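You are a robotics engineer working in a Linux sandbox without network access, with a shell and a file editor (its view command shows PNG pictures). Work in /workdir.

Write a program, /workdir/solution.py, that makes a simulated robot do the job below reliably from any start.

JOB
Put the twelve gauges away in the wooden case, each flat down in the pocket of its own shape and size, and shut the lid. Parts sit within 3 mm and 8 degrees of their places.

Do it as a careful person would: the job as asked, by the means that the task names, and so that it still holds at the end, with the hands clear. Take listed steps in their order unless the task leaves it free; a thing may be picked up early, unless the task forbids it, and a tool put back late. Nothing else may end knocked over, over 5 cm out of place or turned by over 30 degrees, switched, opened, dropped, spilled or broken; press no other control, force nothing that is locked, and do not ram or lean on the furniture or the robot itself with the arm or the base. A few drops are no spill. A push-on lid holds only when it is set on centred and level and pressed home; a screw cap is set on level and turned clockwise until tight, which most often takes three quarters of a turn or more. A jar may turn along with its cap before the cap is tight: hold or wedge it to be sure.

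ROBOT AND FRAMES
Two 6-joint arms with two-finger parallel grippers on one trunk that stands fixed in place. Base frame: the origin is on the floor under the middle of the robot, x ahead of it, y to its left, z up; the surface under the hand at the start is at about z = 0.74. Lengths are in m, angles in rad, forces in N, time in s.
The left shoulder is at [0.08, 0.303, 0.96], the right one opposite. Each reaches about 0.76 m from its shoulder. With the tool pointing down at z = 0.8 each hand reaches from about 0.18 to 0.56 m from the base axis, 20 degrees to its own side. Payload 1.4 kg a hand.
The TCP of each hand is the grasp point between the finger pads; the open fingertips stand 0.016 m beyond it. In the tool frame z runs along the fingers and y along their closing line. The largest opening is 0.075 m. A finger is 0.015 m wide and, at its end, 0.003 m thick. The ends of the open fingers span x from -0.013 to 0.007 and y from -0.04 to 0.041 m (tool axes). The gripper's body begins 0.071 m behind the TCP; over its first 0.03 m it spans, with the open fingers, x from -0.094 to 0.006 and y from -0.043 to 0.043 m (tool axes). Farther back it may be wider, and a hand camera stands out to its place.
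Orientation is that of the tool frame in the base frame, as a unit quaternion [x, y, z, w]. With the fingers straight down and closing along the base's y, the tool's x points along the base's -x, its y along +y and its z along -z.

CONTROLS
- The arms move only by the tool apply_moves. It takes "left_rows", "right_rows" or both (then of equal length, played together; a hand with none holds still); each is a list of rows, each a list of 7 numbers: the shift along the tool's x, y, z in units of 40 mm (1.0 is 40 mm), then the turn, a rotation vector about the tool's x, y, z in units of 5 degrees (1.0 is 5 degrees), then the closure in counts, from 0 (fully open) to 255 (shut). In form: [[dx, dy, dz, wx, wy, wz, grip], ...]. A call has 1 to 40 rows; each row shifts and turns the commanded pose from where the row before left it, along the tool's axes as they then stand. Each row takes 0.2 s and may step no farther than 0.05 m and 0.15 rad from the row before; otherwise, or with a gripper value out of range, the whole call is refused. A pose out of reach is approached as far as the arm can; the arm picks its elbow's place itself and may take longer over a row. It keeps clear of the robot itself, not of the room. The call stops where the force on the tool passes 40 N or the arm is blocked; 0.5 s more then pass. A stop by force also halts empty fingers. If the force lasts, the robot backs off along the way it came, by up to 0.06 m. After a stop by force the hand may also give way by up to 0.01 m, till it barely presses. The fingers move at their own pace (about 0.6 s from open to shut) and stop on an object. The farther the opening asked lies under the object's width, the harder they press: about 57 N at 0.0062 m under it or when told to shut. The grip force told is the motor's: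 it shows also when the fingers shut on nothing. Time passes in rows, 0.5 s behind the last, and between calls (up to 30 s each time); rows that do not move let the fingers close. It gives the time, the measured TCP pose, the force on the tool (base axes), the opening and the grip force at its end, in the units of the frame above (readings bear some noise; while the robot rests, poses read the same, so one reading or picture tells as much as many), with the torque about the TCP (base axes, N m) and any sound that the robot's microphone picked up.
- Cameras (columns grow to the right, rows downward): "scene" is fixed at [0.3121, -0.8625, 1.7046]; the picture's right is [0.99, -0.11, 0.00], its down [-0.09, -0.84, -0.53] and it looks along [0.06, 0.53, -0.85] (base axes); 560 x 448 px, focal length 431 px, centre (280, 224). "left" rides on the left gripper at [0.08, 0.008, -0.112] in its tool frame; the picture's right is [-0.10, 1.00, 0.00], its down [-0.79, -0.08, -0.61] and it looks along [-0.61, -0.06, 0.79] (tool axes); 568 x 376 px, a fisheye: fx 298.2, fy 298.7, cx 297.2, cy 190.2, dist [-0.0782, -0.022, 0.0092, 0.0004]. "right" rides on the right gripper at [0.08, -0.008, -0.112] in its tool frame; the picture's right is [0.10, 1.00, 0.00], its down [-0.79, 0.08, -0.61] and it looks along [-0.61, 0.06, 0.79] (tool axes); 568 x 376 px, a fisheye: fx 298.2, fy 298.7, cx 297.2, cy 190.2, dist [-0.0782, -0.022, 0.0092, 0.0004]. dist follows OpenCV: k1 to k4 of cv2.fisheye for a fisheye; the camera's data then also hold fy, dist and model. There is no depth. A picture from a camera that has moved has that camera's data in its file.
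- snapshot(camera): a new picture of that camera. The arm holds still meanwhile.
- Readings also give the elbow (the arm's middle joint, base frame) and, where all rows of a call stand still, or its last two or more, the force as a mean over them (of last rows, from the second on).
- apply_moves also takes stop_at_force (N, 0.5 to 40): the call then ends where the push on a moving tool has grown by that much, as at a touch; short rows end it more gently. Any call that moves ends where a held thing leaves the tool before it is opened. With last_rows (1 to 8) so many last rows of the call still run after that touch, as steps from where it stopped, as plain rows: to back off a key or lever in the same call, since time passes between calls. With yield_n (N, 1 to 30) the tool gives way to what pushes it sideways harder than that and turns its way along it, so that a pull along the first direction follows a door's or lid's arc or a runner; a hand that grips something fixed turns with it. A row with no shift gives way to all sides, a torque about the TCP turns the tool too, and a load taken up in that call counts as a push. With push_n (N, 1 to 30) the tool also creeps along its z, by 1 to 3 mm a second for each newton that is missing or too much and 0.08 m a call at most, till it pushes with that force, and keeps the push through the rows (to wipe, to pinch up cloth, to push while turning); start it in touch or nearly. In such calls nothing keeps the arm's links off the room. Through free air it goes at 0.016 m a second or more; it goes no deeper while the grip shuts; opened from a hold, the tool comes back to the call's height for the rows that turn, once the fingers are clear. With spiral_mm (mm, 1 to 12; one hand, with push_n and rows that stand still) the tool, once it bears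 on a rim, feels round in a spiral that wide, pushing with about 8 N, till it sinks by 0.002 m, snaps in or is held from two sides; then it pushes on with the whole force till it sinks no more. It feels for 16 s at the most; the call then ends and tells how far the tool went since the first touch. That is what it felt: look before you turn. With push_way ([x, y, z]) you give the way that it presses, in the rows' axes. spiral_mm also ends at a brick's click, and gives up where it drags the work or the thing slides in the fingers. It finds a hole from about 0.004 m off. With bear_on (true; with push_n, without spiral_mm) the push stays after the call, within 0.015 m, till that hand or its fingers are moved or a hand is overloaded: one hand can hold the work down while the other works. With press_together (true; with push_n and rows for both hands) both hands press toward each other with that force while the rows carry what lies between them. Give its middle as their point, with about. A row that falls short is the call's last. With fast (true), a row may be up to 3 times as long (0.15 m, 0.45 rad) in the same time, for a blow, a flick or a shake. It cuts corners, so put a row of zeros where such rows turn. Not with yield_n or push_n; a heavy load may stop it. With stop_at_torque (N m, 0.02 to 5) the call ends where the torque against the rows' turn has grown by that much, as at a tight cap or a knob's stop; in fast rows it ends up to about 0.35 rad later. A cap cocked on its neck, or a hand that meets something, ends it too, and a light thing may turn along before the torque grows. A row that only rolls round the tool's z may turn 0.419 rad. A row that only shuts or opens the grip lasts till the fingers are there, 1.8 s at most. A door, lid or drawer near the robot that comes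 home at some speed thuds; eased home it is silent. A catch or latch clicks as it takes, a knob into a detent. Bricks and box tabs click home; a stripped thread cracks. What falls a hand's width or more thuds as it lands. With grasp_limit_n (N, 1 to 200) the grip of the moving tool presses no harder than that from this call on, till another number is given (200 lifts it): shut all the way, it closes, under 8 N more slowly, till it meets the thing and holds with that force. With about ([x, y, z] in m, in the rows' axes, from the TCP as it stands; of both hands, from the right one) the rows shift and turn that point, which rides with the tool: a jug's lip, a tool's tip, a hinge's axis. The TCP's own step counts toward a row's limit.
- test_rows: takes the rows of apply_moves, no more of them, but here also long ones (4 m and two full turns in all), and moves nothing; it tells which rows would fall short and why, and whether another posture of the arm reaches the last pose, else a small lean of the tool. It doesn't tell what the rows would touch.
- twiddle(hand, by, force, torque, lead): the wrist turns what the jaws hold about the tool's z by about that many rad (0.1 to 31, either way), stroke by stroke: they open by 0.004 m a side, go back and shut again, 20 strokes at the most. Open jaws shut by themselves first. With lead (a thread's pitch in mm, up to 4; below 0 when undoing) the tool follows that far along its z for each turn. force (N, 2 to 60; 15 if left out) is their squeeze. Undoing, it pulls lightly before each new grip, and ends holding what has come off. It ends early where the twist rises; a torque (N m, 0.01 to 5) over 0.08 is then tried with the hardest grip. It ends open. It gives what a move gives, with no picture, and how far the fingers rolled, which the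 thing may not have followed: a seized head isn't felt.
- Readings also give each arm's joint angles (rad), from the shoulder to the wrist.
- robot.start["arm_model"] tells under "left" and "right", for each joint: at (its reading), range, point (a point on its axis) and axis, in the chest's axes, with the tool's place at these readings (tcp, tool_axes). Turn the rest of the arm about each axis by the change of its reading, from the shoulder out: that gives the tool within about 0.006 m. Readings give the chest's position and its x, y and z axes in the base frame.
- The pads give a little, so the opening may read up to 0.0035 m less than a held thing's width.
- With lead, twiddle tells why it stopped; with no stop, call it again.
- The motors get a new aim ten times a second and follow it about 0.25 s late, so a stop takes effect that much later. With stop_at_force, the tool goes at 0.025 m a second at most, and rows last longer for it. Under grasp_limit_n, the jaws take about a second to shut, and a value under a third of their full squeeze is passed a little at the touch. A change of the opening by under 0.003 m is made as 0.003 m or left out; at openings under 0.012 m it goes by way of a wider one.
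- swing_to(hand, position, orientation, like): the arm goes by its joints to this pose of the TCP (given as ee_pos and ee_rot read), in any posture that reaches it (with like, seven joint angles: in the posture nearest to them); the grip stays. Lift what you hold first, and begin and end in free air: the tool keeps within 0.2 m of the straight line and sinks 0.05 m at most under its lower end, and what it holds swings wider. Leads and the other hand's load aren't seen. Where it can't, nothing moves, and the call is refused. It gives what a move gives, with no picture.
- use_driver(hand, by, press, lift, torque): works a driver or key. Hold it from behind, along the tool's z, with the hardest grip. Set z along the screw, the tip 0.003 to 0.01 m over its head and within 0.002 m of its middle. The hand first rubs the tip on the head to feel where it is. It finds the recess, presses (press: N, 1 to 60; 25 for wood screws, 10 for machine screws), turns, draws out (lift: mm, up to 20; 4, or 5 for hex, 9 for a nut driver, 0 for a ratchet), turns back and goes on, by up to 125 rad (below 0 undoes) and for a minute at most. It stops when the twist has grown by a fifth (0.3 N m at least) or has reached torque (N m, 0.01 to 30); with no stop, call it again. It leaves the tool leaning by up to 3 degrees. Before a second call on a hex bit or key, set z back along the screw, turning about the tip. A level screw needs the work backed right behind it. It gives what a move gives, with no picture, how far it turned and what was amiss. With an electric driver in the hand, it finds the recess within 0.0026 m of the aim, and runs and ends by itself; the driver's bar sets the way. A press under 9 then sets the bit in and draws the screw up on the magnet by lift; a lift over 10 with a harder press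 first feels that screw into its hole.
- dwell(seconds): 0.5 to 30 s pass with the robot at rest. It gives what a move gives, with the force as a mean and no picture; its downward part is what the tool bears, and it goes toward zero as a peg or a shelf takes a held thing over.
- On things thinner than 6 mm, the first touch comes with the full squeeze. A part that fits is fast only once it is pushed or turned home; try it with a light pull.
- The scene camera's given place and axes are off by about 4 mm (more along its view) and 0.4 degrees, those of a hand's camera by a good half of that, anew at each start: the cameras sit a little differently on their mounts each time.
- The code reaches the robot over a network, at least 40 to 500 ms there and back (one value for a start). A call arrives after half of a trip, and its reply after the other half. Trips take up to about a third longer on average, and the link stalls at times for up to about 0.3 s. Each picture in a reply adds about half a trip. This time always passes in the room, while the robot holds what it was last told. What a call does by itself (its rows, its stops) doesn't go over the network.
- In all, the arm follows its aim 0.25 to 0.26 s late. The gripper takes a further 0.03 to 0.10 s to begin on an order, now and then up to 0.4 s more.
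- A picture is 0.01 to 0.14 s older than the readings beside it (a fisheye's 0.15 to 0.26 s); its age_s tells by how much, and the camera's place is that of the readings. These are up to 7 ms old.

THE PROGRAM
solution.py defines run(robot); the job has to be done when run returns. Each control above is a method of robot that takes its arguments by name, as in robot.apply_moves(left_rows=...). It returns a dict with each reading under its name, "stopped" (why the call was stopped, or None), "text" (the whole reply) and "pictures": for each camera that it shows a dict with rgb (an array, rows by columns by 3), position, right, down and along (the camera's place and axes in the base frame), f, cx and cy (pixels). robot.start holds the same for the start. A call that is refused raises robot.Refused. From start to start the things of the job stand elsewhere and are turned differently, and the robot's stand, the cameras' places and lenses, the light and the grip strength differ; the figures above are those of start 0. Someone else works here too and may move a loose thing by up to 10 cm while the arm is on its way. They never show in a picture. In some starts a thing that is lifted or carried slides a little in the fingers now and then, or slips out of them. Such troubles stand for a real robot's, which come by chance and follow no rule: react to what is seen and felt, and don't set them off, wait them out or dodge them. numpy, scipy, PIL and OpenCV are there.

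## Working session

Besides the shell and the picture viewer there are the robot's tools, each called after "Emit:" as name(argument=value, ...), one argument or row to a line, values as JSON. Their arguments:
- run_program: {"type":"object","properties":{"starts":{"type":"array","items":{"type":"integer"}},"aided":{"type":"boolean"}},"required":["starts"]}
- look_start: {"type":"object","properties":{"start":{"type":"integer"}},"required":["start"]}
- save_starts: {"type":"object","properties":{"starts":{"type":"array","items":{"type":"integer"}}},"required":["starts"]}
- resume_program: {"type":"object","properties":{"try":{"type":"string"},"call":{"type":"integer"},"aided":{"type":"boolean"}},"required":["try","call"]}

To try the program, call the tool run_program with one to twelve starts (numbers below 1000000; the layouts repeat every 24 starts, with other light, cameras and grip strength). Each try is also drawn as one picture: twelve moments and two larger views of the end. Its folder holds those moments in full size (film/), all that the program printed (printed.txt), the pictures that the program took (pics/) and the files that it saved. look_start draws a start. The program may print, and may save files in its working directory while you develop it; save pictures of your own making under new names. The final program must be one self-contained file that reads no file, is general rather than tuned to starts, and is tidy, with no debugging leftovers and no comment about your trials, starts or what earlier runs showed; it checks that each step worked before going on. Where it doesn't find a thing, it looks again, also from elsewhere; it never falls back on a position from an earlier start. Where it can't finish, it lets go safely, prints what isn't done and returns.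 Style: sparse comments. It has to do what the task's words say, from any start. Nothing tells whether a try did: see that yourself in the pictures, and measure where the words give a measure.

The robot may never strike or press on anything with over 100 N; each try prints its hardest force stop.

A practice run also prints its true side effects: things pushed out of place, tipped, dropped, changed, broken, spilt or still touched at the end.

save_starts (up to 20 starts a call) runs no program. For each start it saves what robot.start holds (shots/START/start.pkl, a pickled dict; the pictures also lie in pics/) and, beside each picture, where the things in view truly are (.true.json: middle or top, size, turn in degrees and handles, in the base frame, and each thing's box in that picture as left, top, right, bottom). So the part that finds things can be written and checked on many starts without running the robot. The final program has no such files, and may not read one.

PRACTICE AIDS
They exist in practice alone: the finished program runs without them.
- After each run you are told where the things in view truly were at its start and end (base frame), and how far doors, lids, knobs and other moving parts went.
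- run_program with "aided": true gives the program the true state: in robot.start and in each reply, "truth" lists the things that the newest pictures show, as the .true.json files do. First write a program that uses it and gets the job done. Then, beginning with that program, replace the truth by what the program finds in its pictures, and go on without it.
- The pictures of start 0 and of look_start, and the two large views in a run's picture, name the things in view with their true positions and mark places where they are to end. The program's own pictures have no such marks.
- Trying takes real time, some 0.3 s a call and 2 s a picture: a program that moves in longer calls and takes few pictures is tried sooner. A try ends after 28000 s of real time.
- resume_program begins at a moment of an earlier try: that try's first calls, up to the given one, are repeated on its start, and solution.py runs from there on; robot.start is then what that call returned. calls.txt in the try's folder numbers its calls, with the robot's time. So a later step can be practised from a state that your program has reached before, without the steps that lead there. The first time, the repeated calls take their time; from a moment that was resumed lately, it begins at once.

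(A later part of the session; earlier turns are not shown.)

```bash
cd /workdir && cat src/h_case.py src/i_job.py
```

```text
# ---------------------------------------------------------------- the lid

LID_STAYS, LID_FALLS = np.radians([45, 27])


def lid_holds():
    """Tool poses on the lid, a row for each place and closing line: pinching the tab or the frame, or pressing."""
    angles = np.radians(np.arange(-180, 180, 5))
    rails = [(x, -0.197) for x in (-0.15, -0.09, 0.09, 0.15)] + [(x, -0.15) for x in (-0.153, 0.153)]
    holds = [(flat(0, y, z, s * np.pi / 2), 0.05) for y, z in ((-0.2235, 0.014), (-0.229, 0.0165)) for s in (1, -1)]
    holds += [(shift(x, y, 0.02) @ rot(0, s * np.pi / 2), 0.04) for x, y in rails for s in (1, -1)]
    holds += [(flat(x, -0.195, 0.058, yaw), 0.0) for x in (-0.14, 0, 0.14) for yaw in np.arange(8) * np.pi / 4]
    frames, widths = (np.array(column) for column in zip(*holds))
    slant_costs = np.where(widths[:, None] > 0, 0, np.where(np.abs(angles) < 0.9, 1 + angles ** 2, np.inf))
    return frames[:, None] @ aim(0, angles), widths, slant_costs, frames[:, 1, 3] < -0.225


class Lid:
    def __init__(self, hands):
        self.hands, self.scene, self.belief = hands, hands.scene, hands.belief
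        self.sure = True

    def plan(self, arm, angles, may_fall):
        """The hold that takes the lid farthest through the angles: its merit, its width and its poses on the lid."""
        holds, widths, extra, shallow = lid_holds()
        layers, moves = [], np.arange(-2, 3)
        for angle in angles:
            tools = self.scene.case @ lid_frame(angle) @ holds
            costs = extra + pose_costs(arm, tools, tools @ up(-0.03), self.scene.solids(lid_angle=angle),
                                       WIDE * np.c_[widths > 0])
            costs[shallow] += 2 if angle > LID_STAYS else 50
            if angles[-1] > angles[0] or angle < LID_STAYS:
                costs[widths == 0] += 20 if may_fall else np.inf
            if layers:
                costs += np.min([np.roll(layers[-1], move, 1) + 0.3 * move ** 2 for move in moves], 0)
            layers.append(costs)
        counts = np.arange(len(angles))[:, None, None]
        merits = 20 * np.abs(angles[counts] - angles[0]) - np.array(layers) / (counts + 1)
        merits += RANDOM.uniform(0, 0 if self.sure else 3, (len(widths), 1))
        merits[0] = merits[(angles > LID_FALLS * may_fall) & (angles < LID_STAYS)] = -np.inf
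        last, hold, spin = np.unravel_index(merits.argmax(), merits.shape)
        spins = [spin]
        for layer in layers[:last][::-1]:
            before = (spins[0] + moves) % layer.shape[1]
            spins.insert(0, before[np.argmin(layer[hold, before] + 0.3 * moves ** 2)])
        return merits.max(), arm, widths[hold], holds[hold, spins]

    def measure(self, doubt):
        self.belief.loosen("case", on_table(0.004, 0.02))
        seen = False
        for camera in ("scene", self.hands.arm.name):
            seen |= self.scene.track_lid(self.scene.look(camera), 0.05 if seen else doubt)
        return seen

    def angle_at(self, tool, hold):
        """The lid's angle, going by the place of the tool that has hold of it."""
        reached, shut = (carry(T, PINCH[None])[0] for T in (inv(self.scene.case @ lid_frame(0)) @ tool, hold))
        return np.angle(complex(*shut[1:]) / complex(*reached[1:]))

    def lead(self, arm, holds, end):
        case = self.scene.case
        path = arm.solve(case @ lid_frame(np.linspace(self.scene.lid_angle, end, len(holds))) @ holds)
        if end == 0 and len(path) > 5:
            arm.follow(path[1:-4], 0.25)
            path = path[-5:]
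        arm.follow(path[1:], 0.25 if end else 0.07)
        for _ in range(1 + (end > 0)):
            arm.settle()
            further = np.clip(end - self.angle_at(arm.pose, holds[-1]), -0.12, 0.12)
            log('  short', np.degrees(further), arm.opening)
            further = further if end else min(further - 0.025, 0)
            if abs(further) > 0.02:
                arm.follow([arm.solve(case @ lid_frame(further) @ inv(case @ lid_frame(0)) @ arm.aimed)], 0.06)

    def stroke(self, arm, width, angles, holds):
        scene = self.scene
        log('== lid', arm.name, np.degrees(angles[[0, -1]]), width, carry(holds[0], PINCH[None])[0] * 1e3)

        def first():
            return self.belief.pose("lid") @ holds[0]

        arm.asked_opening = WIDE * (width > 0)
        self.hands.go(arm, first() @ up(-0.04))
        picture = scene.look(arm.name)
        if not scene.track_lid(picture, 0.03 if self.sure else 0.8):
            scene.track_lid(picture, 2.0)
        if abs(scene.lid_angle - angles[0]) > 0.08:
            return
        self.sure = False
        try:
            self.hands.close_in(arm, first, -first()[:3, 2], scene.track_lid, GRASP_TOLERANCE * [1, 2, 1.3, 3, 2, 2])
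            arm.jaws(0)
            if abs(arm.opening - width) > 0.006:
                raise Trouble("the grip has missed the lid")
            self.lead(arm, holds if width else up(-0.01) @ holds, angles[-1])
            self.sure = abs(arm.opening - width) < 0.006
        finally:
            arm.hold_here()
            arm.jaws(WIDE * (width > 0))
            reached = min(self.angle_at(arm.pose, holds[-1]), LID_OPEN)
            self.belief.value["lid"] = lid_frame(reached * (reached > LID_FALLS))
            with contextlib.suppress(Trouble):
                arm.slide(arm.pose @ up(-0.04), 0.2)
            self.sure &= self.measure(0.1 if self.sure else 2.0) or self.measure(2.0)

    def swing(self, target, tolerance, may_fall=False):
        """Take the lid as near to an angle as the hands can; if it may fall, leave the last bit to its weight."""
        for _ in range(5):
            start = np.clip(self.scene.lid_angle, 0, LID_OPEN)
            if abs(start - target) < tolerance:
                return
            angles = np.linspace(start, target, int(abs(target - start) / 0.09) + 2)
            plans = [self.plan(arm, angles, may_fall) for arm in self.hands.arms]
            merit, arm, width, holds = max(plans, key=lambda plan: plan[0])
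            if merit == -np.inf:
                return
            self.stroke(arm, width, angles[:len(holds)], holds)


# ---------------------------------------------------------------- sliding the case

GYRATION = 0.13
CASE_WEIGHT, CASE_BALANCE = 13.0, (0.0, 0.02)
GRIP_LEVER = 0.04
WRIST_SPRING = 220.0


def displacement(a, b):
    return np.hypot(norm((a - b)[..., :2, 3]), GYRATION * wrap(yaw_of(a) - yaw_of(b)))


def halfway(a, b, share):
    return flat(*(a + share * (b - a))[:3, 3], yaw_of(a) + share * wrap(yaw_of(b) - yaw_of(a)))


def gap_to_case(cases, thing, pose):
    rim = carry(pose, loop(thing.outline, 0.01, 0.03)[:, :3])
    return Solid(np.eye(4), CASE_BOX).distance(carry(inv(cases), rim)).min(-1)


def dragged(case, goal, centre, handle):
    """Poses, a centimetre apart, through which a handle takes the case with no more twist than a grip bears."""
    lever = handle - centre
    twisting = np.array([lever[1], -lever[0], GYRATION])
    limit, twisting = GRIP_LEVER / norm(twisting), unit(twisting)
    poses = [case @ shift(*centre)]
    for _ in range(18):
        wanted = unit(to_vector(inv(poses[-1]) @ goal @ shift(*centre))[[0, 1, 5]] * [1, 1, GYRATION])
        twist = wanted @ twisting
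        borne = np.clip(twist, -limit, limit)
        x, y, turn = 0.01 * (borne * twisting + np.sqrt(1 - borne ** 2) * unit(wanted - twist * twisting))
        poses.append(poses[-1] @ flat(x, y, 0, turn / GYRATION))
    return np.array(poses) @ shift(*-centre)


class Slider:
    """Slides the open case, pinched between its outside and the wall of an empty pocket."""

    def __init__(self, hands):
        self.hands, self.scene, self.belief = hands, hands.scene, hands.belief
        self.failures = 0

    def handles(self):
        """The frame of each pinch, its width and its risk."""
        for gauge in self.scene.unseated:
            outline = pocket_outline(gauge)
            for corner, normal, length in zip(outline, normals_of(outline), norm(np.roll(outline, -1, 0) - outline)):
                width = np.abs(normal) @ CASE_BOX[1][:2] - normal @ corner
                if np.abs(normal).max() > 0.999 and normal[1] < 0.5 and width < 0.035:
                    middle = gauge.pocket + normal * (normal @ (corner - gauge.pocket) + width / 2)
                    yield flat(*middle, 0, np.arctan2(-normal[0], normal[1])), width, 2.0 * (length < 0.03)

    def fits(self, poses):
        """Whether the case may stand at these poses."""
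        fine = inset(self.scene.table, carry(poses, corners(*CASE_BOX))).min(-1) > -0.03
        for gauge, pose in self.scene.lying.items():
            fine &= gap_to_case(poses, gauge, pose) > min(0.01, gap_to_case(self.scene.case, gauge, pose))
        return fine

    def posture(self, frame, width, poses):
        """The cost, the arm and the tool's pose on the case that suit a stroke best."""
        yaw, tilt = grid([0, np.pi], np.arange(-4, 8) * 0.11)
        holds = frame @ aim(yaw, tilt)
        holds = up(-0.0105 - carry(holds, FINGERTIP)[..., 2].min(1)) @ holds
        costs = (tilt / 0.5) ** 2 + RANDOM.uniform(0, 3 * self.failures, (2, 1))
        for pose in poses[[0, len(poses) // 2, -1]]:
            solids = [Solid(up(-0.02) @ pose, CASE_BOX), *self.scene.solids(case=pose)[1:]]
            costs += [pose_costs(arm, pose @ holds, up(0.03) @ pose @ holds, solids, width + 0.016) / 3
                      for arm in self.hands.arms]
        side, index = np.unravel_index(costs.argmin(), costs.shape)
        return costs.min(), self.hands.arms[side], holds[index]

    def loads(self, handle):
        """How much of the weight the hand takes, how much is left on the table, and where that bears."""
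        seated = list(self.scene.seated)
        lift = min(2 + 0.4 * sum(gauge.weight for gauge in seated), 8)
        weights = np.array([CASE_WEIGHT, -lift] + [gauge.weight for gauge in seated])
        places = raised([CASE_BALANCE, handle[:2, 3]] + [gauge.pocket for gauge in seated], 0)
        return lift, weights.sum(), weights @ places / weights.sum()

    def plan(self, goal):
        scene, options = self.scene, []
        for frame, width, risk in self.handles():
            poses = dragged(scene.case, goal, self.loads(frame)[2], frame[:3, 3])
            gains = displacement(scene.case, goal) - displacement(poses, goal) - 0.002 * np.arange(len(poses))
            gains[1:] *= np.cumprod(self.fits(poses[1:]))
            for last in range(gains.argmax(), 0, -3):
                cost, arm, hold = self.posture(frame, width, poses[:last + 1])
                if cost < np.inf:
                    options.append((gains[last] * np.exp(-0.1 * (cost + risk)), arm, hold, width, poses[1:last + 1]))
        if not options:
            raise Trouble("the case cannot be slid any nearer to its goal")
        return max(options, key=lambda option: option[0])[1:]

    def drag(self, arm, tools, lift, weight):
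        """Lead the tool through poses, pulling harder for as long as it lags."""
        force, width = 0.8 * weight * unit((tools[0] - arm.pose)[:3, 3] * [1, 1, 0]), arm.opening
        index = stops = 0
        for _ in range(len(tools) + 10):
            arm.exert(force + lift * UP)
            try:
                arm.follow([arm.solve(tools[index])], 0.1)
            except Trouble:
                stops += 1
            lag = (tools[index] - arm.pose)[:3, 3] * [1, 1, 0]
            log('  drag', index, force, (tools[index] - arm.pose)[:3, 3] * 1e3, to_vector(inv(tools[index]) @ arm.pose)[3:] * 1e3, arm.opening)
            if stops > 3 or abs(arm.opening - width) > 0.004 or index == len(tools) - 1 and norm(lag) < 0.007:
                return
            force += WRIST_SPRING * lag * min(1, 0.012 / norm(lag))
            force *= min(1, 26 / norm(force))
            index = min(index + (norm(lag) < 0.02), len(tools) - 1)

    def stroke(self, goal):
        scene, hands = self.scene, self.hands
        arm, hold, width, path = self.plan(goal)
        path = inv(scene.case) @ path
        log('== slide', arm.name, carry(hold, PINCH[None])[0] * 1e3, '%.0f' % np.degrees(lean_of(hold)), len(path), 'expect', to_vector(path[-1])[[0, 1, 5]] * 1e3, 'goal', to_vector(inv(scene.case) @ goal)[[0, 1, 5]] * 1e3)
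        self.failures += 1
        arm.asked_opening = width + 0.016
        hands.go(arm, up(0.035) @ scene.case @ hold)
        scene.look(arm.name)
        hands.close_in(arm, lambda: scene.case @ hold, UP, lambda picture: None)
        arm.jaws(0)
        if abs(arm.opening - width) > 0.004:
            raise Trouble("the grip has missed the case")
        start, hold = scene.case, inv(scene.case) @ arm.pose
        try:
            self.drag(arm, start @ path @ hold, *self.loads(hold)[:2])
        finally:
            arm.exert()
            arm.hold_here()
            turned = rot(2, yaw_of(arm.pose @ inv(hold)))
            self.belief.value["case"] = shift(*(arm.pose - turned @ hold)[:2, 3], RIM) @ turned
            self.belief.loosen("case", on_table(0.01, 0.08))
            arm.jaws(width + 0.014)
            arm.slide(up(0.035) @ arm.pose, 0.2)
            for camera in ("scene", arm.name):
                scene.look(camera)
        log('  moved', to_vector(inv(start) @ scene.case)[[0, 1, 5]] * 1e3)
        if displacement(scene.case, goal) > displacement(start, goal) - 0.002:
            raise Trouble("the case has not come any nearer to its goal")
        self.failures = 0
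# ---------------------------------------------------------------- the job

EASY, HARD = 5.0, 7.0
REGRASP = 2.5
# A fit on a useless picture can end in a numerical error, and is then tried again like any other step.
MISHAPS = (Trouble, ValueError, IndexError, cv2.error)


class Job:
    def __init__(self, robot):
        self.scene = Scene(robot)
        self.hands = Hands(self.scene)
        self.lid, self.slider = Lid(self.hands), Slider(self.hands)
        self.failures = dict.fromkeys(GAUGES, 0)
        self.order = GAUGES

    @property
    def home(self):
        return self.scene.belief.pose("room")

    def near_home(self):
        off = inv(self.home) @ self.scene.case
        return norm(off[:2, 3]) < 0.033 and abs(yaw_of(off)) < 0.33

    def begin(self):
        """Find the case, if need be with the hands raised and turned to other parts of the table."""
        scene, cameras = self.scene, ("scene", *SIDES)
        pictures = [scene.develop(camera, scene.robot.start["pictures"][camera]) for camera in cameras]
        for arm in self.hands.arms:
            arm.hold_here()
        swings = [0.0, 0.6, -0.5]
        while not scene.find_case(pictures):
            if not swings:
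                raise Trouble("the case is not to be seen")
            swing = swings.pop(0) * np.eye(6)[0]
            for arm in self.hands.arms:
                arm.follow([PARKED[arm.side] + arm.side * swing], 0.5)
            pictures = [scene.snap(camera) for camera in cameras]
        scene.track_lid(pictures[0], 0.3)
        for picture in pictures:
            scene.survey(picture)

    def pocket_cost(self, gauge, case, solids):
        return min(pocket_costs(arm, gauge, case, solids, 2).min() for arm in self.hands.arms)

    def fetch_cost(self, gauge, solids):
        return min(grasp_costs(arm, gauge, self.scene.lying[gauge], solids, thinning=2).min() for arm in self.hands.arms)

    def within_reach(self, case, limit, gauges, hemmed_in=()):
        """Whether the pockets of these gauges can be filled; one that cannot goes to the front of the list."""
        opened, shut = (self.scene.solids(self.scene.unseated, case, angle) for angle in (LID_OPEN, 0.0))
        for gauge in gauges:
            if self.pocket_cost(gauge, case, opened) > limit:
                gauges.sort(key=lambda other: other is not gauge)
                return False
        return all(any(self.fetch_cost(gauge, solids) < limit for solids in (shut, opened)) for gauge in hemmed_in)

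    def hemmed_in(self):
        """The gauges that cannot be taken unless the case makes room."""
        scene = self.scene
        return [gauge for gauge in scene.unseated if gauge in scene.lying
                and not self.within_reach(scene.case, HARD, [], [gauge])
                and self.fetch_cost(gauge, scene.solids(GAUGES)[3:]) < EASY]

    def working_place(self):
        """The nearest pose of the case at which the hands reach all that is left to do."""
        scene, needs = self.scene, (self.scene.unseated, self.hemmed_in())
        if self.within_reach(scene.case, HARD, *needs):
            return scene.case
        x, y, turn = grid(np.arange(-10, 3) * 0.02, np.arange(-8, 9) * 0.035, np.arange(-7, 8) * 0.2)
        poses = shift(x, y, 0) @ scene.case @ rot(2, turn)
        poses = poses[inset(scene.table, carry(poses, corners(*CASE_BOX))).min(-1) > 0]
        for thing in scene.lying.keys() & {REST, *needs[1]}:
            poses = poses[gap_to_case(poses, thing, scene.lying[thing]) > 0.015]
        for pose in poses[np.argsort(displacement(poses, scene.case))[:1200]]:
            if self.within_reach(shift(0.015, 0, 0) @ pose, HARD, *needs) and self.within_reach(pose, EASY, *needs):
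                return pose
        return scene.case

    def sweep(self, place):
        return [solid for share in np.linspace(0, 1, 2 + int(displacement(self.scene.case, place) / 0.06))
                for solid in case_solids(halfway(self.scene.case, place, share), LID_OPEN)[:2]]

    def in_the_way(self, gauge, place):
        """Whether a gauge has to be moved before the case stands open at its working place."""
        scene = self.scene
        middle = (scene.lying[gauge] @ up(0.012))[:3, 3]
        if displacement(scene.case, place) > 0.015:
            if min(solid.distance(middle) for solid in self.sweep(place)) < gauge.radius + 0.03:
                return True
        solids = scene.solids(scene.unseated, place, LID_OPEN)
        cost = self.fetch_cost(gauge, solids)
        return cost > EASY and cost > self.fetch_cost(gauge, solids[3:]) + 2

    def spots(self, gauge, place):
        """Free places on the table, those handy for both arms first."""
        scene = self.scene
        points = raised(FLOOR[::4, ::4][scene.covered[::4, ::4] > 0.25], TABLE + 0.012)
        solids = scene.solids([gauge]) + self.sweep(place) + ([] if self.near_home() else self.sweep(self.home))
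        room = np.min([solid.distance(points) for solid in solids] + [inset(scene.table, points) + 0.015], 0) - gauge.radius
        reach = norm(np.abs(points[:, :2]) - shoulder(1)[:2])
        handy = norm(points[:, :2] - [0.33, 0]) - np.minimum(room, 0.07) + RANDOM.uniform(0, 0.35, len(points))
        order = [index for index in np.argsort(handy) if room[index] > 0.035 and 0.15 < reach[index] < 0.6]
        if not order:
            raise Trouble(f"there is no place to set the {gauge.name} down")
        return flat(*points[order, :2].T, TABLE, RANDOM.uniform(0, 2 * np.pi, len(order)))[:120]

    def route(self, gauge, start, place, solids, stopover=False):
        """Cheapest way into the pocket: its cost, the arm and kind of grasp, and where to set down first, if at all.

        `start` holds the cost of beginning with each arm and kind of grasp."""
        scene, arms = self.scene, self.hands.arms
        later = scene.solids([gauge], place, LID_OPEN)
        last = np.array([pocket_costs(arm, gauge, place, later, 2).min(0) for arm in arms])
        last += self.failures[gauge] * RANDOM.uniform(0, 2, last.shape)
        options = [((start + last + 99 * stopover), None)]
        spots, costs = [], []
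        for spot in self.spots(gauge, place) if options[0][0].min() > start.min() + last.min() + REGRASP else ():
            spots.append(spot)
            costs.append([grasp_costs(arm, gauge, spot, solids + later[:3], thinning=2).min(0) for arm in arms])
            table = np.array(costs)
            onward = (table + last).min((1, 2), keepdims=True) + REGRASP
            onward = np.minimum(onward, (table + (table + onward).min(0)).min((1, 2), keepdims=True) + REGRASP)
            options[1:] = zip(start + table + onward, spots)
            least = min(totals.min() for totals, _ in options)
            if least < start.min() + last.min() + REGRASP + 0.15 * len(spots):
                break
        totals, spot = min(options, key=lambda option: option[0].min())
        side, kind = np.unravel_index(totals.argmin(), totals.shape)
        return totals.min(), arms[side], kind, spot

    def transfer(self, gauges, place, stopover=False):
        """Take the first gauge that is easy to take, or else the easiest, one step toward its pocket."""
        scene, hands, options = self.scene, self.hands, []
        for gauge in sorted(gauges, key=lambda gauge: (self.failures[gauge] - 3 * (gauge in scene.fallen)) // 2):
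            if scene.lying[gauge][2, 2] < 0.6 and self.failures[gauge] < 8:
                self.failures[gauge] += 1
                hands.turn_over(gauge, self.spots(gauge, place))
                return True
            solids = scene.solids([gauge])
            start = np.array([grasp_costs(arm, gauge, scene.lying[gauge], solids).min(0) for arm in hands.arms])
            crowding = start.min() - min(self.fetch_cost(gauge, scene.solids(scene.unseated)), 99)
            start += self.failures[gauge] * RANDOM.uniform(0, 2, start.shape)
            if crowding < 99 and self.failures[gauge] < 8:
                cost, *how = self.route(gauge, start, place, solids, stopover)
                if cost < 99:
                    options.append((crowding, gauge, *how, cost))
                    if crowding < 1.5:
                        break
        if not options:
            return False
        _, gauge, arm, kind, spot, cost = min(options, key=lambda option: option[0])
        log('==', gauge.name, arm.name, 'tilt', '%.0f' % np.degrees(np.arcsin(grasps(gauge)[0][0, kind, 2, 0]) * -(gauge.shape != 'ball')), 'cost %.1f' % cost, None if spot is None else spot[:2, 3] * 1e3, report(scene))
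        self.failures[gauge] += 1
        hands.pick(arm, gauge, kind)
        if spot is None:
            hands.insert()
        else:
            hands.set_down(spot)
        self.failures[gauge] -= 1
        return True

    def clear_the_way(self, offset):
        """Take gauges from behind the lid and from where the case is to go."""
        scene = self.scene

        def awkward():
            return [gauge for gauge in scene.unseated
                    if gauge in scene.fallen or gauge in scene.lying and self.in_the_way(gauge, self.home @ offset)]

        def behind_lid(gauge):
            now, shut = (self.fetch_cost(gauge, scene.solids(scene.unseated, lid_angle=a)) for a in (None, 0.0))
            return now > max(EASY, shut + 1.5)

        for _ in range(3):
            self.transfer(list(scene.fallen), self.home @ offset, stopover=True)
        if not {*scene.lying, *scene.lost}.issuperset(scene.unseated) or any(map(behind_lid, awkward())):
            self.lid.swing(0.0, 0.1)
            self.hands.search()
        for _ in GAUGES:
            if not self.transfer(awkward(), self.home @ offset, stopover=True):
                break
        self.lid.swing(LID_OPEN, 0.1)

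    def prepare(self):
        """Bring every gauge and every pocket within reach, with the lid open."""
        scene = self.scene
        self.hands.search()
        offset, needs = inv(self.home) @ self.working_place(), (scene.unseated, self.hemmed_in())
        log('== prepare', to_vector(offset)[[0, 1, 5]] * 1e3, report(scene))
        self.clear_the_way(offset)
        if displacement(scene.case, self.home @ offset) > 0.015:
            for _ in range(6):
                self.slider.stroke(self.home @ offset)
                if (displacement(scene.case, self.home @ offset) < 0.012
                        or self.within_reach(shift(0.005, 0, 0) @ scene.case, EASY, *needs)):
                    break
            self.clear_the_way(inv(self.home) @ scene.case)
        self.order = sorted(scene.unseated, key=self.urgency, reverse=True)

    def crowded_costs(self, gauge, case):
        """How hard it is for each arm to fill a pocket once the others are full."""
        solids = self.scene.solids(GAUGES, case)
        solids += [Solid(case @ other.seat, other.box, other.round) for other in GAUGES if other is not gauge]
        return np.array([min(pocket_costs(arm, gauge, case, solids, 2).min(), 12) for arm in self.hands.arms])

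    def urgency(self, gauge):
        case, solids = self.scene.case, self.scene.solids(self.scene.unseated)
        now = np.array([min(pocket_costs(arm, gauge, case, solids, 2).min(), 12) for arm in self.hands.arms])
        later = self.crowded_costs(gauge, case)
        return 3 * later.min() - 2.5 * now.min() + np.sum(later - now)

    def recover(self):
        """Get back to empty hands that are clear of everything."""
        scene, hands, gauge = self.scene, self.hands, self.scene.held
        if gauge and hands.arm.opening < 0.015:
            scene.held = None
            scene.lose(gauge, hands.arm.pose[:3, 3])
        if not scene.held:
            hands.back_off()
            return
        hands.arm.slide(up(0.015) @ hands.arm.pose)
        start, spot = np.full((2, grasps(gauge)[1].shape[1]), np.inf), None
        if hands.kind is not None:
            start[hands.arms.index(hands.arm), hands.kind] = 0
            spot = self.route(gauge, start, scene.case, scene.solids(), stopover=True)[3]
        if spot is None:
            hands.unload(self.spots(gauge, scene.case))
        else:
            hands.set_down(spot)

    def attempt(self, step, tries):
        """Repeat a step until it goes through, tidying up after each mishap."""
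        for _ in range(tries):
            try:
                return step()
            except MISHAPS as trouble:
                log('TROUBLE', where(trouble))
                for _ in range(4):
                    try:
                        self.recover()
                        break
                    except MISHAPS as trouble:
                        log('TROUBLE', where(trouble))
                if self.scene.held:
                    raise

    def stow(self, gauges):
        scene = self.scene
        for _ in range(40 * (scene.lid_angle > 1.4)):
            if not set(scene.lying).issuperset(scene.unseated):
                self.hands.search()
            due = [gauge for gauge in dict.fromkeys([*gauges, *scene.fallen]) if gauge in scene.lying]
            if not self.transfer(due, scene.case):
                return

    def slide_home(self):
        self.hands.search()
        self.clear_the_way(np.eye(4))
        for _ in range(6):
            if not self.near_home():
                self.slider.stroke(self.home)

    def fill(self):
        """Fill the far pockets while the case is drawn near, and the others once it is back in its place."""
        self.attempt(self.prepare, 12)
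        if not self.near_home():
            far = [gauge for gauge in self.order if self.crowded_costs(gauge, self.home).min() > HARD - 1]
            log('== far', [gauge.name for gauge in far])
            self.attempt(lambda: self.stow(far), 12)
            self.attempt(self.slide_home, 5)
        self.attempt(lambda: self.stow(self.order), 20)

    def work(self):
        scene = self.scene
        self.begin()
        for _ in range(3):
            if scene.unseated:
                self.fill()
                scene.covered[:] *= 0.4
        if not any(scene.level(gauge.middle(pose)) > TABLE for gauge, pose in scene.fallen.items()):
            self.attempt(lambda: self.lid.swing(0.0, 0.04), 5)
            self.attempt(lambda: self.lid.swing(0.0, 0.04, may_fall=True), 5)
        self.attempt(self.hands.park, 3)

    def give_up(self):
        """Lower what is still held onto whatever is under it, and take the hand away."""
        scene, arm = self.scene, self.hands.arm
        if scene.held:
            place = scene.belief.pose("gauge")[:3, 3]
            with contextlib.suppress(Trouble):
                arm.slide(up(scene.level(place) - place[2]) @ arm.pose, 0.1)
            self.hands.let_go()
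            self.hands.park()

    def left_undone(self):
        scene = self.scene
        undone = [f"the {gauge.name} is not in its pocket" for gauge in scene.unseated]
        if scene.lid_angle > 0.04:
            undone.append("the lid is not shut")
        if not self.near_home():
            undone.append("the case is not back in its place")
        return undone


def run(robot):
    job = Job(robot)
    try:
        job.work()
    except (*MISHAPS, robot.Refused) as trouble:
        print("Giving up:", trouble)
        with contextlib.suppress(*MISHAPS, robot.Refused):
            job.give_up()
    undone = job.left_undone()
    print("Not done: " + "; ".join(undone) if undone else "All twelve gauges are in their pockets and the lid is shut.")
```

```bash
cd /workdir && cat src/e_scene.py src/c_belief.py; ls runs | grep -v mock | tail -14
```

```text
# ---------------------------------------------------------------- what is where

@dataclass(eq=False)
class Find:
    """Something on the table, with the evidence for each gauge that it may be."""
    votes: dict
    poses: dict
    weight: float = 0.0
    sharpest: float = 0.0

    @property
    def best(self):
        return max(self.votes, key=self.votes.get)

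    @property
    def place(self):
        return self.poses[self.best][:3, 3]

    def add(self, matches, weight):
        for match in {match.gauge: match for match in reversed(matches)}.values():
            self.votes[match.gauge] = self.votes.get(match.gauge, 0) + weight * match.score
            if weight > 0.7 * self.sharpest or match.gauge not in self.poses:
                self.poses[match.gauge] = match.pose
        self.weight += weight
        self.sharpest = max(0.8 * self.sharpest, weight)


class Scene:
    def __init__(self, robot):
        self.robot = robot
        self.belief = Belief()
        self.arms = {name: Arm(robot, name, self.belief) for name in SIDES}
        self.mounts, self.finger_fits = {}, dict.fromkeys(SIDES, 0)
        self.finds, self.lying, self.certain, self.seated, self.held = [], {}, set(), set(), None
        self.lost, self.fallen = {}, {}
        self.table_votes, self.covered = np.zeros((2, *FLOOR.shape[:2]))
        self.table, self.open_view = None, {}
        pictures = robot.start["pictures"]
        self.belief.put("scene camera", camera_pose(pictures["scene"]), [0.003, 0.003, 0.006, 0.005, 0.005, 0.005])
        for name, arm in self.arms.items():
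            self.mounts[name] = inv(forward(arm.side, arm.reading)) @ camera_pose(pictures[name])
            self.belief.put(arm.camera, self.mounts[name], [0.0014, 0.0014, 0.0028, 0.004, 0.004, 0.004], name)
        for name in ("case", "room"):
            self.belief.put(name, np.eye(4), np.zeros(6))
        self.belief.put("lid", lid_frame(LID_OPEN), [0, 0, 0, 0.04, 0, 0], "case")

    @property
    def case(self):
        return self.belief.pose("case")

    @property
    def lid_angle(self):
        lid = self.belief.value["lid"]
        return np.arctan2(lid[1, 2], lid[1, 1])

    @property
    def unseated(self):
        return [gauge for gauge in GAUGES if gauge not in self.seated]

    def poses(self, case):
        return self.lying | {gauge: case @ gauge.seat for gauge in GAUGES if gauge in self.seated}

    def solids(self, but=(), case=None, lid_angle=None):
        """The obstacles as they are, or as they would be with the case or its lid moved."""
        case = self.case if case is None else case
        lowered = up(INSERT * any(gauge in self.fallen for gauge in but)) @ case
        return [*case_solids(lowered, self.lid_angle if lid_angle is None else lid_angle), self.walls()] + [
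            Solid(pose, gauge.box, gauge.round) for gauge, pose in self.poses(case).items() if gauge not in but]

    def gauge_hulls(self, but=()):
        poses = self.poses(self.case) | ({self.held: self.belief.pose("gauge")} if self.held else {})
        return [carry(pose, gauge_hull(gauge)) for gauge, pose in poses.items() if gauge not in but]

    def lid_hulls(self):
        return list(carry(self.belief.pose("lid"), np.array(lid_hulls())))

    def case_hulls(self):
        tiles = [corners((x - 0.055, y - 0.0525, -0.032), (x + 0.055, y + 0.0525, 0))
                 for x in (-0.11, 0, 0.11) for y in (-0.0525, 0.0525)]
        return list(carry(self.case, np.array(tiles))) + self.lid_hulls()

    def snap(self, camera):
        if camera in self.arms:
            self.arms[camera].settle()
        return self.develop(camera, self.robot.snapshot(camera=camera)["pictures"][camera])

    def develop(self, camera, data):
        picture = Picture(camera + " camera", data)
        hulls = []
        for name, arm in self.arms.items():
            if name == camera:
                self.belief.read(name, inverse(arm.side, picture.pose @ inv(self.mounts[name])))
                if arm.opening > WIDE - 0.0005 and self.finger_fits[name] < 2:
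                    self.track_fingers(picture, arm)
                hulls += [carry(arm.pose, part) for part in hand_hulls(arm.side, arm.opening)]
            else:
                hulls += [at + size * BALL for at, size in zip(*arm_balls(arm.side, arm.q, arm.opening))]
        if camera == "scene":
            hulls += [solid.corners() for solid in TRUNK]
        picture.pose = self.belief.pose(picture.camera)
        picture.clear = picture.without(hulls)
        picture.balance()
        if camera in self.arms and (camera not in self.open_view or self.arms[camera].opening > WIDE - 0.002):
            self.open_view[camera] = copy.copy(picture)
        return picture

    def expect(self, picture, name):
        T, H = self.belief.relative(name, picture.camera)
        return T, H @ self.belief.P @ H.T

    def calibrated(self, picture):
        return np.trace(self.expect(picture, "case")[1][3:, 3:]) < 0.03 ** 2

    def accept(self, picture, name, fit, slack=np.zeros((6, 6))):
        H = self.belief.relative(name, picture.camera)[1]
        room = self.belief.pose("room")
        self.belief.correct(fit.root @ H, fit.evidence, np.eye(6) + fit.root @ slack @ fit.root.T)
        picture.pose = self.belief.pose(picture.camera)
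        drift = self.belief.pose("room") @ inv(room)
        for poses in [self.lying, self.fallen] + [find.poses for find in self.finds]:
            poses.update({gauge: drift @ pose for gauge, pose in poses.items()})

    def track_fingers(self, picture, arm):
        edges = open_hand_edges(arm.side)
        fit = fit_edges(picture, picture.clear, lambda eye: edges, *self.expect(picture, arm.name), (18, 10, 6, 3, 2))
        if fit.share > 0.8:
            self.accept(picture, arm.name, fit)
            self.finger_fits[arm.name] += 1

    def fit_case(self, picture, doubt=np.zeros(6)):
        T, prior = self.expect(picture, "case")
        prior = prior + np.diag(doubt ** 2)
        mask = picture.without(self.gauge_hulls() + self.lid_hulls())
        fit = fit_edges(picture, mask, case_edges, T, prior, (8, 4, 2.5, 2))
        if fit.share < 0.7 and fit.visible > 30:
            votes = felt_votes(picture, picture.clear)
            count = 16 if doubt.any() else 4
            firsts = np.random.default_rng(0).multivariate_normal(np.zeros(6), prior, count)
            for first in firsts * np.minimum(np.c_[:count] / 2, 1):
                rough = fit_felt(picture, votes, T, prior, first)
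                again = fit_edges(picture, picture.clear, case_edges, T, prior, (8, 6, 4, 2.5, 2), rough)
                fit = max(fit, again, key=lambda f: f.matched * f.share)
                if fit.share > 0.7:
                    break
        return fit

    def track_case(self, picture):
        fit = self.fit_case(picture)
        good = fit.matched > 35 and fit.share > 0.5
        if not good and fit.visible > 150:
            fit = self.fit_case(picture, on_table(0.04, 0.15))
            good = fit.matched > 100 and fit.share > 0.55
            self.belief.loosen("case", on_table(0.04, 0.15) * good)
        if good:
            self.accept(picture, "case", fit)
        return good

    def find_case(self, pictures):
        guess = guess_case(sum(seen_from_above(p, felt_votes(p, p.clear), RIM) for p in pictures))
        scores = []
        for pose in (guess, guess @ rot(2, np.pi)):
            self.belief.put("case", pose, on_table(0.03, 0.15))
            scores.append(sum(self.fit_case(picture).matched for picture in pictures))
        self.belief.put("case", guess @ rot(2, np.pi * np.argmax(scores)), on_table(0.03, 0.15))
        self.belief.put("room", np.eye(4), np.zeros(6), "case")
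        self.belief.attach("room", None)
        return any([self.track_case(picture) for picture in pictures])

    def track_lid(self, picture, doubt=0.0):
        """Measure the lid's angle, which may have changed by up to `doubt`."""
        T, prior = self.expect(picture, "lid")
        count, angle = int(30 + 300 * min(doubt, 0.8)), self.lid_angle
        firsts = 1.3 * RANDOM.multivariate_normal(np.zeros(6), prior, count)
        firsts[:, 3] += angle - np.linspace(max(angle - doubt, 0), min(angle + doubt, LID_OPEN), count)
        prior[3, 3] += doubt ** 2
        fit = functools.partial(fit_edges, picture, picture.clear, lid_edges, T, prior)
        rough = sorted((fit((6,), first) for first in [np.zeros(6), *firsts]), key=by_score)
        best = max((fit((4, 2.5, 2), f.deviation) for f in rough[-8:]),
                   key=lambda f: f.score - 500 * max(abs(angle - f.deviation[3] - LID_OPEN / 2) - LID_OPEN / 2 - 0.02, 0))
        good = best.matched > 25 and best.share > 0.35
        if good:
            self.belief.loosen("lid", [0, 0, 0, doubt, 0, 0])
            self.accept(picture, "lid", best, np.diag(np.square([0.001] * 3 + [0.006] * 3)))
        return good

    def level(self, point):
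        """The height of what a thing at this place lies on."""
        if inset(rectangle(0.33, 0.21), carry(inv(self.case), point[None])[0]) < 0:
            return TABLE
        return RIM + (INSERT if self.lid_angle > 0.3 else LID_BOX[1][2])

    def gauge_fitter(self, picture, gauge, pose):
        eye, level = picture.pose[:3, 3], self.level(gauge.middle(pose))
        hulls = self.gauge_hulls([gauge, REST]) + (self.case_hulls() if level == TABLE else self.lid_hulls())
        mask = picture.without([hull for hull in hulls if norm(hull - eye).min() < norm(pose[:3, 3] - eye)
                                and hull[:, 2].max() > pose[2, 3] + 0.005 and not self.held])
        sunk = level + 0.001 if TABLE < level > pose[2, 3] + 0.003 else 0
        return functools.partial(fit_edges, picture, mask, functools.partial(edges_above, gauge, pose, sunk),
                                 inv(picture.pose) @ pose)

    def track_gauge(self, picture, gauge):
        """Fit a gauge where it is expected or, failing that, some strides away."""
        pose, prior = self.belief.pose("gauge"), self.expect(picture, "gauge")[1]
        fit = self.gauge_fitter(picture, gauge, pose)
        best, doubt = fit(prior, (5, 3, 2, 1.5)), 0
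        strides, steps, lead = np.c_[0.0045 * pose[:2, :3], np.zeros((2, 3))], grid(range(-2, 3), range(-2, 3)), 0.15
        if self.held:
            strides, steps, lead = np.array([[*-0.004 * pose[2, :3], 0, 0, 0]]), grid(range(4)), 0.3
        if best.share < 1 - lead:
            wider = 4 * strides.T @ strides
            rough = sorted((fit(prior + wider, (6,), first) for first in np.column_stack(steps) @ strides), key=by_score)
            far = max((fit(prior + wider, (4, 2, 1.5), f.deviation) for f in rough[-5:]), key=by_score)
            if far.share > best.share + lead and far.score > best.score:
                best, doubt = far, wider
        good = best.share > 0.5 and best.matched > 5
        if good:
            self.belief.loosen("gauge", doubt)
            sight = (inv(pose) @ picture.pose)[:3, 3]
            slack = np.diag(np.square([0.0002] * 3 + [0.025, 0.025, 0.012]))
            slack[:3, :3] += 0.02 ** 2 * np.outer(sight, sight)
            self.accept(picture, "gauge", best, slack)
        return good

    def sits_in_pocket(self, picture, gauge):
        self.belief.put("gauge", gauge.seat, on_table(0.001, 0.02 * (not gauge.round), 0.0004), "case")
        fit = self.gauge_fitter(picture, gauge, self.case @ gauge.seat)(self.expect(picture, "gauge")[1], (5, 3, 2, 1.5))
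        log('  SITS', gauge.name, '%.2f %d' % (fit.share, fit.visible), fit.deviation * 1e3, true_offset(gauge, gauge.seat))
        return fit.share > 0.52

    def leeway(self, gauge, pose):
        """Covariance of a lying gauge's pose; on the open table it lies flat."""
        beside_case = Solid(self.case, CASE_BOX).distance(gauge.middle(pose)) < gauge.radius
        free = beside_case or self.level(gauge.middle(pose)) > TABLE
        rise = 0.005 if free else 0.003 * (gauge.shape == "ball" and pose[2, 3] > TABLE + 0.004)
        turns = np.array([0.15 * free, 0.15 * free, 0.1 * (not gauge.round or pose[2, 2] < 0.5)]) * (gauge.shape != "ball")
        root = adjoint(inv(pose) @ shift(*gauge.middle(pose))) * [0.004, 0.004, rise, *turns]
        return root @ root.T

    def seek(self, picture, gauge, spot):
        """Look around a spot for a dropped gauge, which may lie anyhow."""
        hulls = self.gauge_hulls([gauge]) + self.lid_hulls() * int(self.lid_angle > 0.3)
        finishes = finish_maps(picture).clip(0, 0.3) - felt_map(picture)
        evidence = gauge_evidence(picture, picture.without(hulls), finishes)
        start = shift(*spot[:2], self.level(spot))
        near_case = Solid(self.case, CASE_BOX).distance(start[:3, 3]) < 0.06
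        reach = int(min(0.11 * picture.focal[0] / norm((picture.pose - start)[:3, 3]), 135))
        loose = np.array([(layer + cv2.dilate(layer, disc(3))) / 2 + 0.15 * (layer != 0) for layer in evidence], np.float32)
        matches = [match_gauge(picture, loose, gauge, start @ pose, reach) for pose in attitudes(gauge, near_case)]
        found = []
        for match in sorted(matches, key=by_score)[-20:]:
            middle = gauge.middle(match.pose)
            moved = picture.ground(picture.pixels(middle[None])[0], middle[2] - start[2, 3] + self.level(middle))
            pose = match_gauge(picture, loose, gauge, shift(*moved - middle) @ match.pose, 5).pose
            fit = self.gauge_fitter(picture, gauge, pose)(2 * self.leeway(gauge, pose), (7, 5, 3, 2, 1.5))
            match = match_gauge(picture, evidence, gauge, pose @ from_vector(fit.deviation), 1)
            match.score *= 1 + 0.15 * (match.pose[2, 2] > 0.99)
            log('    seek %.2f %.2f %.5f' % (fit.share, match.share, match.score), match.pose[2, :3], gauge.middle(match.pose) * 1e3)
            if fit.share > 0.55 and match.share > 0.28:
                found.append(match)
        return max(found, key=by_score).pose if found else None

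    def adopt(self, gauge, pose):
        """Take note of how a dropped gauge has been found to lie."""
        self.forget(gauge, pose[:3, 3])
        off = inv(self.case @ gauge.seat) @ pose
        turn = wrap(yaw_of(off), 2 * np.pi / gauge.turns) * (not gauge.round)
        if norm(off[:2, 3]) < 0.003 and off[2, 3] < 0.004 and off[2, 2] > 0.995 and abs(turn) < 0.1:
            self.seated.add(gauge)
        elif pose[2, 2] > 0.995 and pose[2, 3] < TABLE + 0.004:
            self.remember(gauge, flat(*pose[:2, 3], TABLE, yaw_of(pose)))
        else:
            self.lying[gauge] = self.fallen[gauge] = pose
            self.certain.add(gauge)

    def lose(self, gauge, place):
        self.forget(gauge, place)
        self.seated.discard(gauge)
        self.lost[gauge] = place
        self.distrust(place, 1.0 if gauge.round else 0.3)

    def look(self, camera):
        picture = self.snap(camera)
        self.track_case(picture)
        if self.held and self.belief.parent["gauge"] == camera:
            self.belief.loosen("gauge", [0.0003, 0.0003, 0.0005] + [0.003] * 3)
            self.track_gauge(picture, self.held)
        return picture

    def map_table(self, picture, mask):
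        smooth = cv2.blur(picture.rgb, (3, 3))
        votes = np.where(is_table(smooth), smooth[..., 2] > 0.7 * TABLE_COLOUR[2], -0.7) * mask
        eye = picture.pose[:3, 3]
        steep = norm(FLOOR - eye[:2]) < 2 * (eye[2] - TABLE)
        self.table_votes += seen_from_above(picture, votes.astype(np.float32), TABLE) * steep
        region = cv2.morphologyEx((self.table_votes > 0.3).astype(np.uint8), cv2.MORPH_OPEN, disc(3))
        labels = cv2.connectedComponents(region)[1]
        beside_case = labels[(norm(FLOOR - self.case[:2, 3]) < 0.25) & (labels > 0)]
        if len(beside_case):
            hull = cv2.convexHull(FLOOR[np.isin(labels, beside_case)].astype(np.float32))
            self.table = cv2.approxPolyDP(hull, 0.005, True)[:, 0].astype(float)

    def walls(self):
        """Walls may stand just beyond the table and the robot's own space."""
        around = [pose[:2, 3] + polygon(0.06, 6) for pose in self.lying.values()]
        floor = np.vstack([self.table, corners((-0.25, -0.42), (0.35, 0.42)), *around]).astype(np.float32)
        return Walls(widened(cv2.convexHull(floor)[:, 0].astype(float), 0.06))

    def survey(self, picture):
        """Bring the list of things on the table up to date with a picture."""
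        picture.pose = self.belief.pose(picture.camera)
        if not self.calibrated(picture):
            return
        mask = picture.without(self.case_hulls() + self.gauge_hulls(self.lying.keys() - self.fallen.keys()))
        self.map_table(picture, mask)
        self.covered = np.maximum(self.covered, view_quality(picture, mask, FLOOR.reshape(-1, 2)).reshape(self.covered.shape))
        busy = (picture.edges[0] > 0.9) & mask
        rows, columns = np.nonzero(busy)
        self.finds = [find for find in self.finds if not seen_bare(picture, mask, busy, find)]
        busy[rows, columns] = inset(self.table, picture.ground(np.c_[columns, rows], TABLE)) > 0.012
        wanted = [gauge for gauge in (*GAUGES, REST) if gauge not in {*self.seated, *self.fallen, self.held}]
        for matches in recognise(picture, gauge_evidence(picture, mask, finish_maps(picture)), busy, wanted):
            best = matches[0]
            near = [find for find in self.finds if (find.best is REST) == (best.gauge is REST)
                    and norm(find.place[:2] - best.pose[:2, 3]) < max(0.024, best.gauge.radius)]
            if not near:
                self.finds.append(Find({}, {}))
            elif best.gauge is REST and best.share < 0.6:
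                continue
            shape = silhouette(picture, best.gauge, best.pose)
            visible = mask[shape].sum() / (shape.sum() + 1)
            weight = best.share * visible ** 4 / max(norm((picture.pose - best.pose)[:3, 3]), 0.15) * picture.focal[0]
            (near or self.finds)[-1].add(matches, weight / 1000)
        self.name_finds(wanted)

    def name_finds(self, wanted):
        votes = np.array([[find.votes.get(gauge, 0) / (find.weight + 0.1) for gauge in wanted] for find in self.finds])
        self.lying, self.certain = dict(self.fallen), set(self.fallen)
        for row, column in zip(*linear_sum_assignment(votes.reshape(-1, len(wanted)), True)):
            if votes[row, column] > 0.7 * votes[row].max():
                self.lying[wanted[column]] = self.finds[row].poses[wanted[column]]
                if self.finds[row].weight > 0.35:
                    self.certain.add(wanted[column])

    def remember(self, gauge, pose):
        self.finds.append(Find({gauge: 1.0}, {gauge: pose}, 1.0))
        self.lying[gauge] = pose
        self.certain.add(gauge)

    def forget(self, gauge, place):
        self.finds = [find for find in self.finds if find.best is REST or norm((find.place - place)[:2]) > 0.024]
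        for known in (self.lying, self.fallen, self.lost):
            known.pop(gauge, None)
        self.certain.discard(gauge)

    def distrust(self, place, radius):
        self.covered[norm(FLOOR - place[:2]) < radius] = 0


def view_quality(picture, mask, spots):
    """From 0 to 1: how well a gauge at each spot on the table would show."""
    points = raised(spots, TABLE + 0.012)
    sight = picture.pose[:3, 3] - points
    scale = picture.focal[0] / norm(sight)
    u, v = np.clip(picture.pixels(points), 0, np.array(mask.shape[::-1]) - 1).astype(int).T
    room = cv2.distanceTransform(mask, cv2.DIST_L2, 3)[v, u] / scale
    return np.clip(room / 0.015 - 0.6, 0, 1) * np.clip(scale * unit(sight)[:, 2] / 700, 0, 1)


def seen_bare(picture, mask, busy, find):
    shape = cv2.dilate(silhouette(picture, find.best, find.poses[find.best]).astype(np.uint8), disc(3)) > 0
    return shape.sum() > 250 and mask[shape].mean() > 0.85 and busy[shape].sum() < 0.5 * np.sqrt(shape.sum())
# ---------------------------------------------------------------- estimation

# Mean and spread, in mrad, of the terms by which a joint's true angle differs from its reading.
JOINT_ERRORS = {
    "offset": ((0, 0, 0, 0, 0, 0), (15, 10, 25, 40, 35, 25)),
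    "sag": ((0, 1, 4.5, 8, 18, 20), (1, 0.7, 3, 4, 10, 10)),
    "backlash": ((-2.6, -1.1, -1, -1, -1, -1.4), (0.7, 0.7, 0.7, 0.7, 0.7, 0.7)),
    "ripple": ((0, 0, 0, 0, 0, 0), (3.5, 4, 5, 5, 4, 5)),
}
LINK_MASSES = ((1.47, (0, 0, 0.132)), (0.98, (0, 0, 0.126)), (0.87, (0, 0, 0.064)), (0.7, (-0.04, 0, -0.09)))


def adjoint(T):
    R = T[:3, :3]
    return np.block([[R, np.cross(T[:3, 3], R.T).T], [np.zeros((3, 3)), R]])


def gravity_torque(q):
    frames = links(1, q[..., None, :] + 1e-5 * np.eye(7, 6))
    energy = sum(mass * frame[..., 2, :] @ (*at, 1) for (mass, at), frame in zip(LINK_MASSES, frames))
    return 9.81e5 * (energy[..., 6:] - energy[..., :6])


def on_table(position, turn, height=0.0):
    return np.array([position, position, height, 0, 0, turn])


class Belief:
    """Kalman filter over the poses of things and cameras and the reading errors of the joints."""

    def __init__(self):
        self.slot, self.value, self.parent = {}, {}, {}
        self.reading, self.heading, self.force = {}, {}, {}
        self.P = np.zeros((0, 0))
        for hand in SIDES:
            self.heading[hand], self.force[hand] = np.zeros(6), np.zeros(3)
            for term, (mean, spread) in JOINT_ERRORS.items():
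                self.put((hand, term), np.array(mean) / 1000, np.array(spread) / 1000)

    def put(self, name, value, spread, parent=None):
        if name not in self.slot:
            self.slot[name] = slice(len(self.P), len(self.P) + 6)
            self.P = np.pad(self.P, (0, 6))
        self.value[name], self.parent[name] = value, parent
        self.P[self.slot[name]] = self.P[:, self.slot[name]] = 0
        self.loosen(name, spread)

    def loosen(self, name, spread):
        self.P[self.slot[name], self.slot[name]] += np.diag(np.square(spread)) if np.ndim(spread) == 1 else spread

    def read(self, hand, q):
        step = np.abs(q - self.reading.get(hand, q))
        self.reading[hand] = q
        kept = np.exp(-step / 0.4 - np.minimum(5 * step, 0.03))
        slot = self.slot[hand, "ripple"]
        self.value[hand, "ripple"] *= kept
        self.P[slot] *= kept[:, None]
        self.P[:, slot] *= kept
        self.loosen((hand, "ripple"), np.sqrt(1 - kept ** 2) * JOINT_ERRORS["ripple"][1] / 1000)

    def exerted(self, hand, q):
        """Joint torques that go into the force which the tool is meant to exert."""
        work = forward(SIDES[hand], q[..., None, :] + 1e-5 * np.eye(7, 6))[..., :3, 3] @ self.force[hand]
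        return 1e5 * (work[..., :6] - work[..., 6:])

    def factors(self, hand, q, heading):
        return {"offset": 1, "sag": gravity_torque(q) - self.exerted(hand, q), "backlash": heading, "ripple": 1}

    def error(self, hand, q, heading=0):
        return sum(self.value[hand, term] * factor for term, factor in self.factors(hand, q, heading).items())

    def joints(self, hand):
        return self.reading[hand] + self.error(hand, self.reading[hand], self.heading[hand])

    def pose(self, name):
        if name is None:
            return np.eye(4)
        if name in SIDES:
            return forward(SIDES[name], self.joints(name))
        return self.pose(self.parent[name]) @ self.value[name]

    def twists(self, name):
        """How a frame moves in the room with each entry of the state."""
        J = np.zeros((6, len(self.P)))
        if name in SIDES:
            nudged = forward(SIDES[name], self.joints(name) + 1e-6 * np.eye(6))
            screws = to_vector(nudged @ inv(self.pose(name))).T / 1e-6
            for term, factor in self.factors(name, self.reading[name], self.heading[name]).items():
                J[:, self.slot[name, term]] = screws * factor
        elif name is not None:
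            J = self.twists(self.parent[name])
            J[:, self.slot[name]] = adjoint(self.pose(name))
        return J

    def relative(self, name, viewer):
        T = self.pose(name)
        return inv(self.pose(viewer)) @ T, adjoint(inv(T)) @ (self.twists(name) - self.twists(viewer))

    def attach(self, name, parent):
        T, H = self.relative(name, parent)
        change = np.eye(len(self.P))
        change[self.slot[name]] = H
        self.P = change @ self.P @ change.T
        self.value[name], self.parent[name] = T, parent

    def correct(self, H, surprise, noise):
        gain = np.linalg.solve(H @ self.P @ H.T + noise, H @ self.P).T
        step = gain @ surprise
        self.P -= gain @ H @ self.P
        self.P = (self.P + self.P.T) / 2
        for name, slot in self.slot.items():
            value = self.value[name]
            self.value[name] = value + step[slot] if value.ndim == 1 else value @ from_vector(step[slot])
016_start6
016_start9
017_start51
017_start55
017_start56
017_start58
017_start59
017_start60
017_start61
017_start64
017_start66
017_start67
017_start68
017_start69
```

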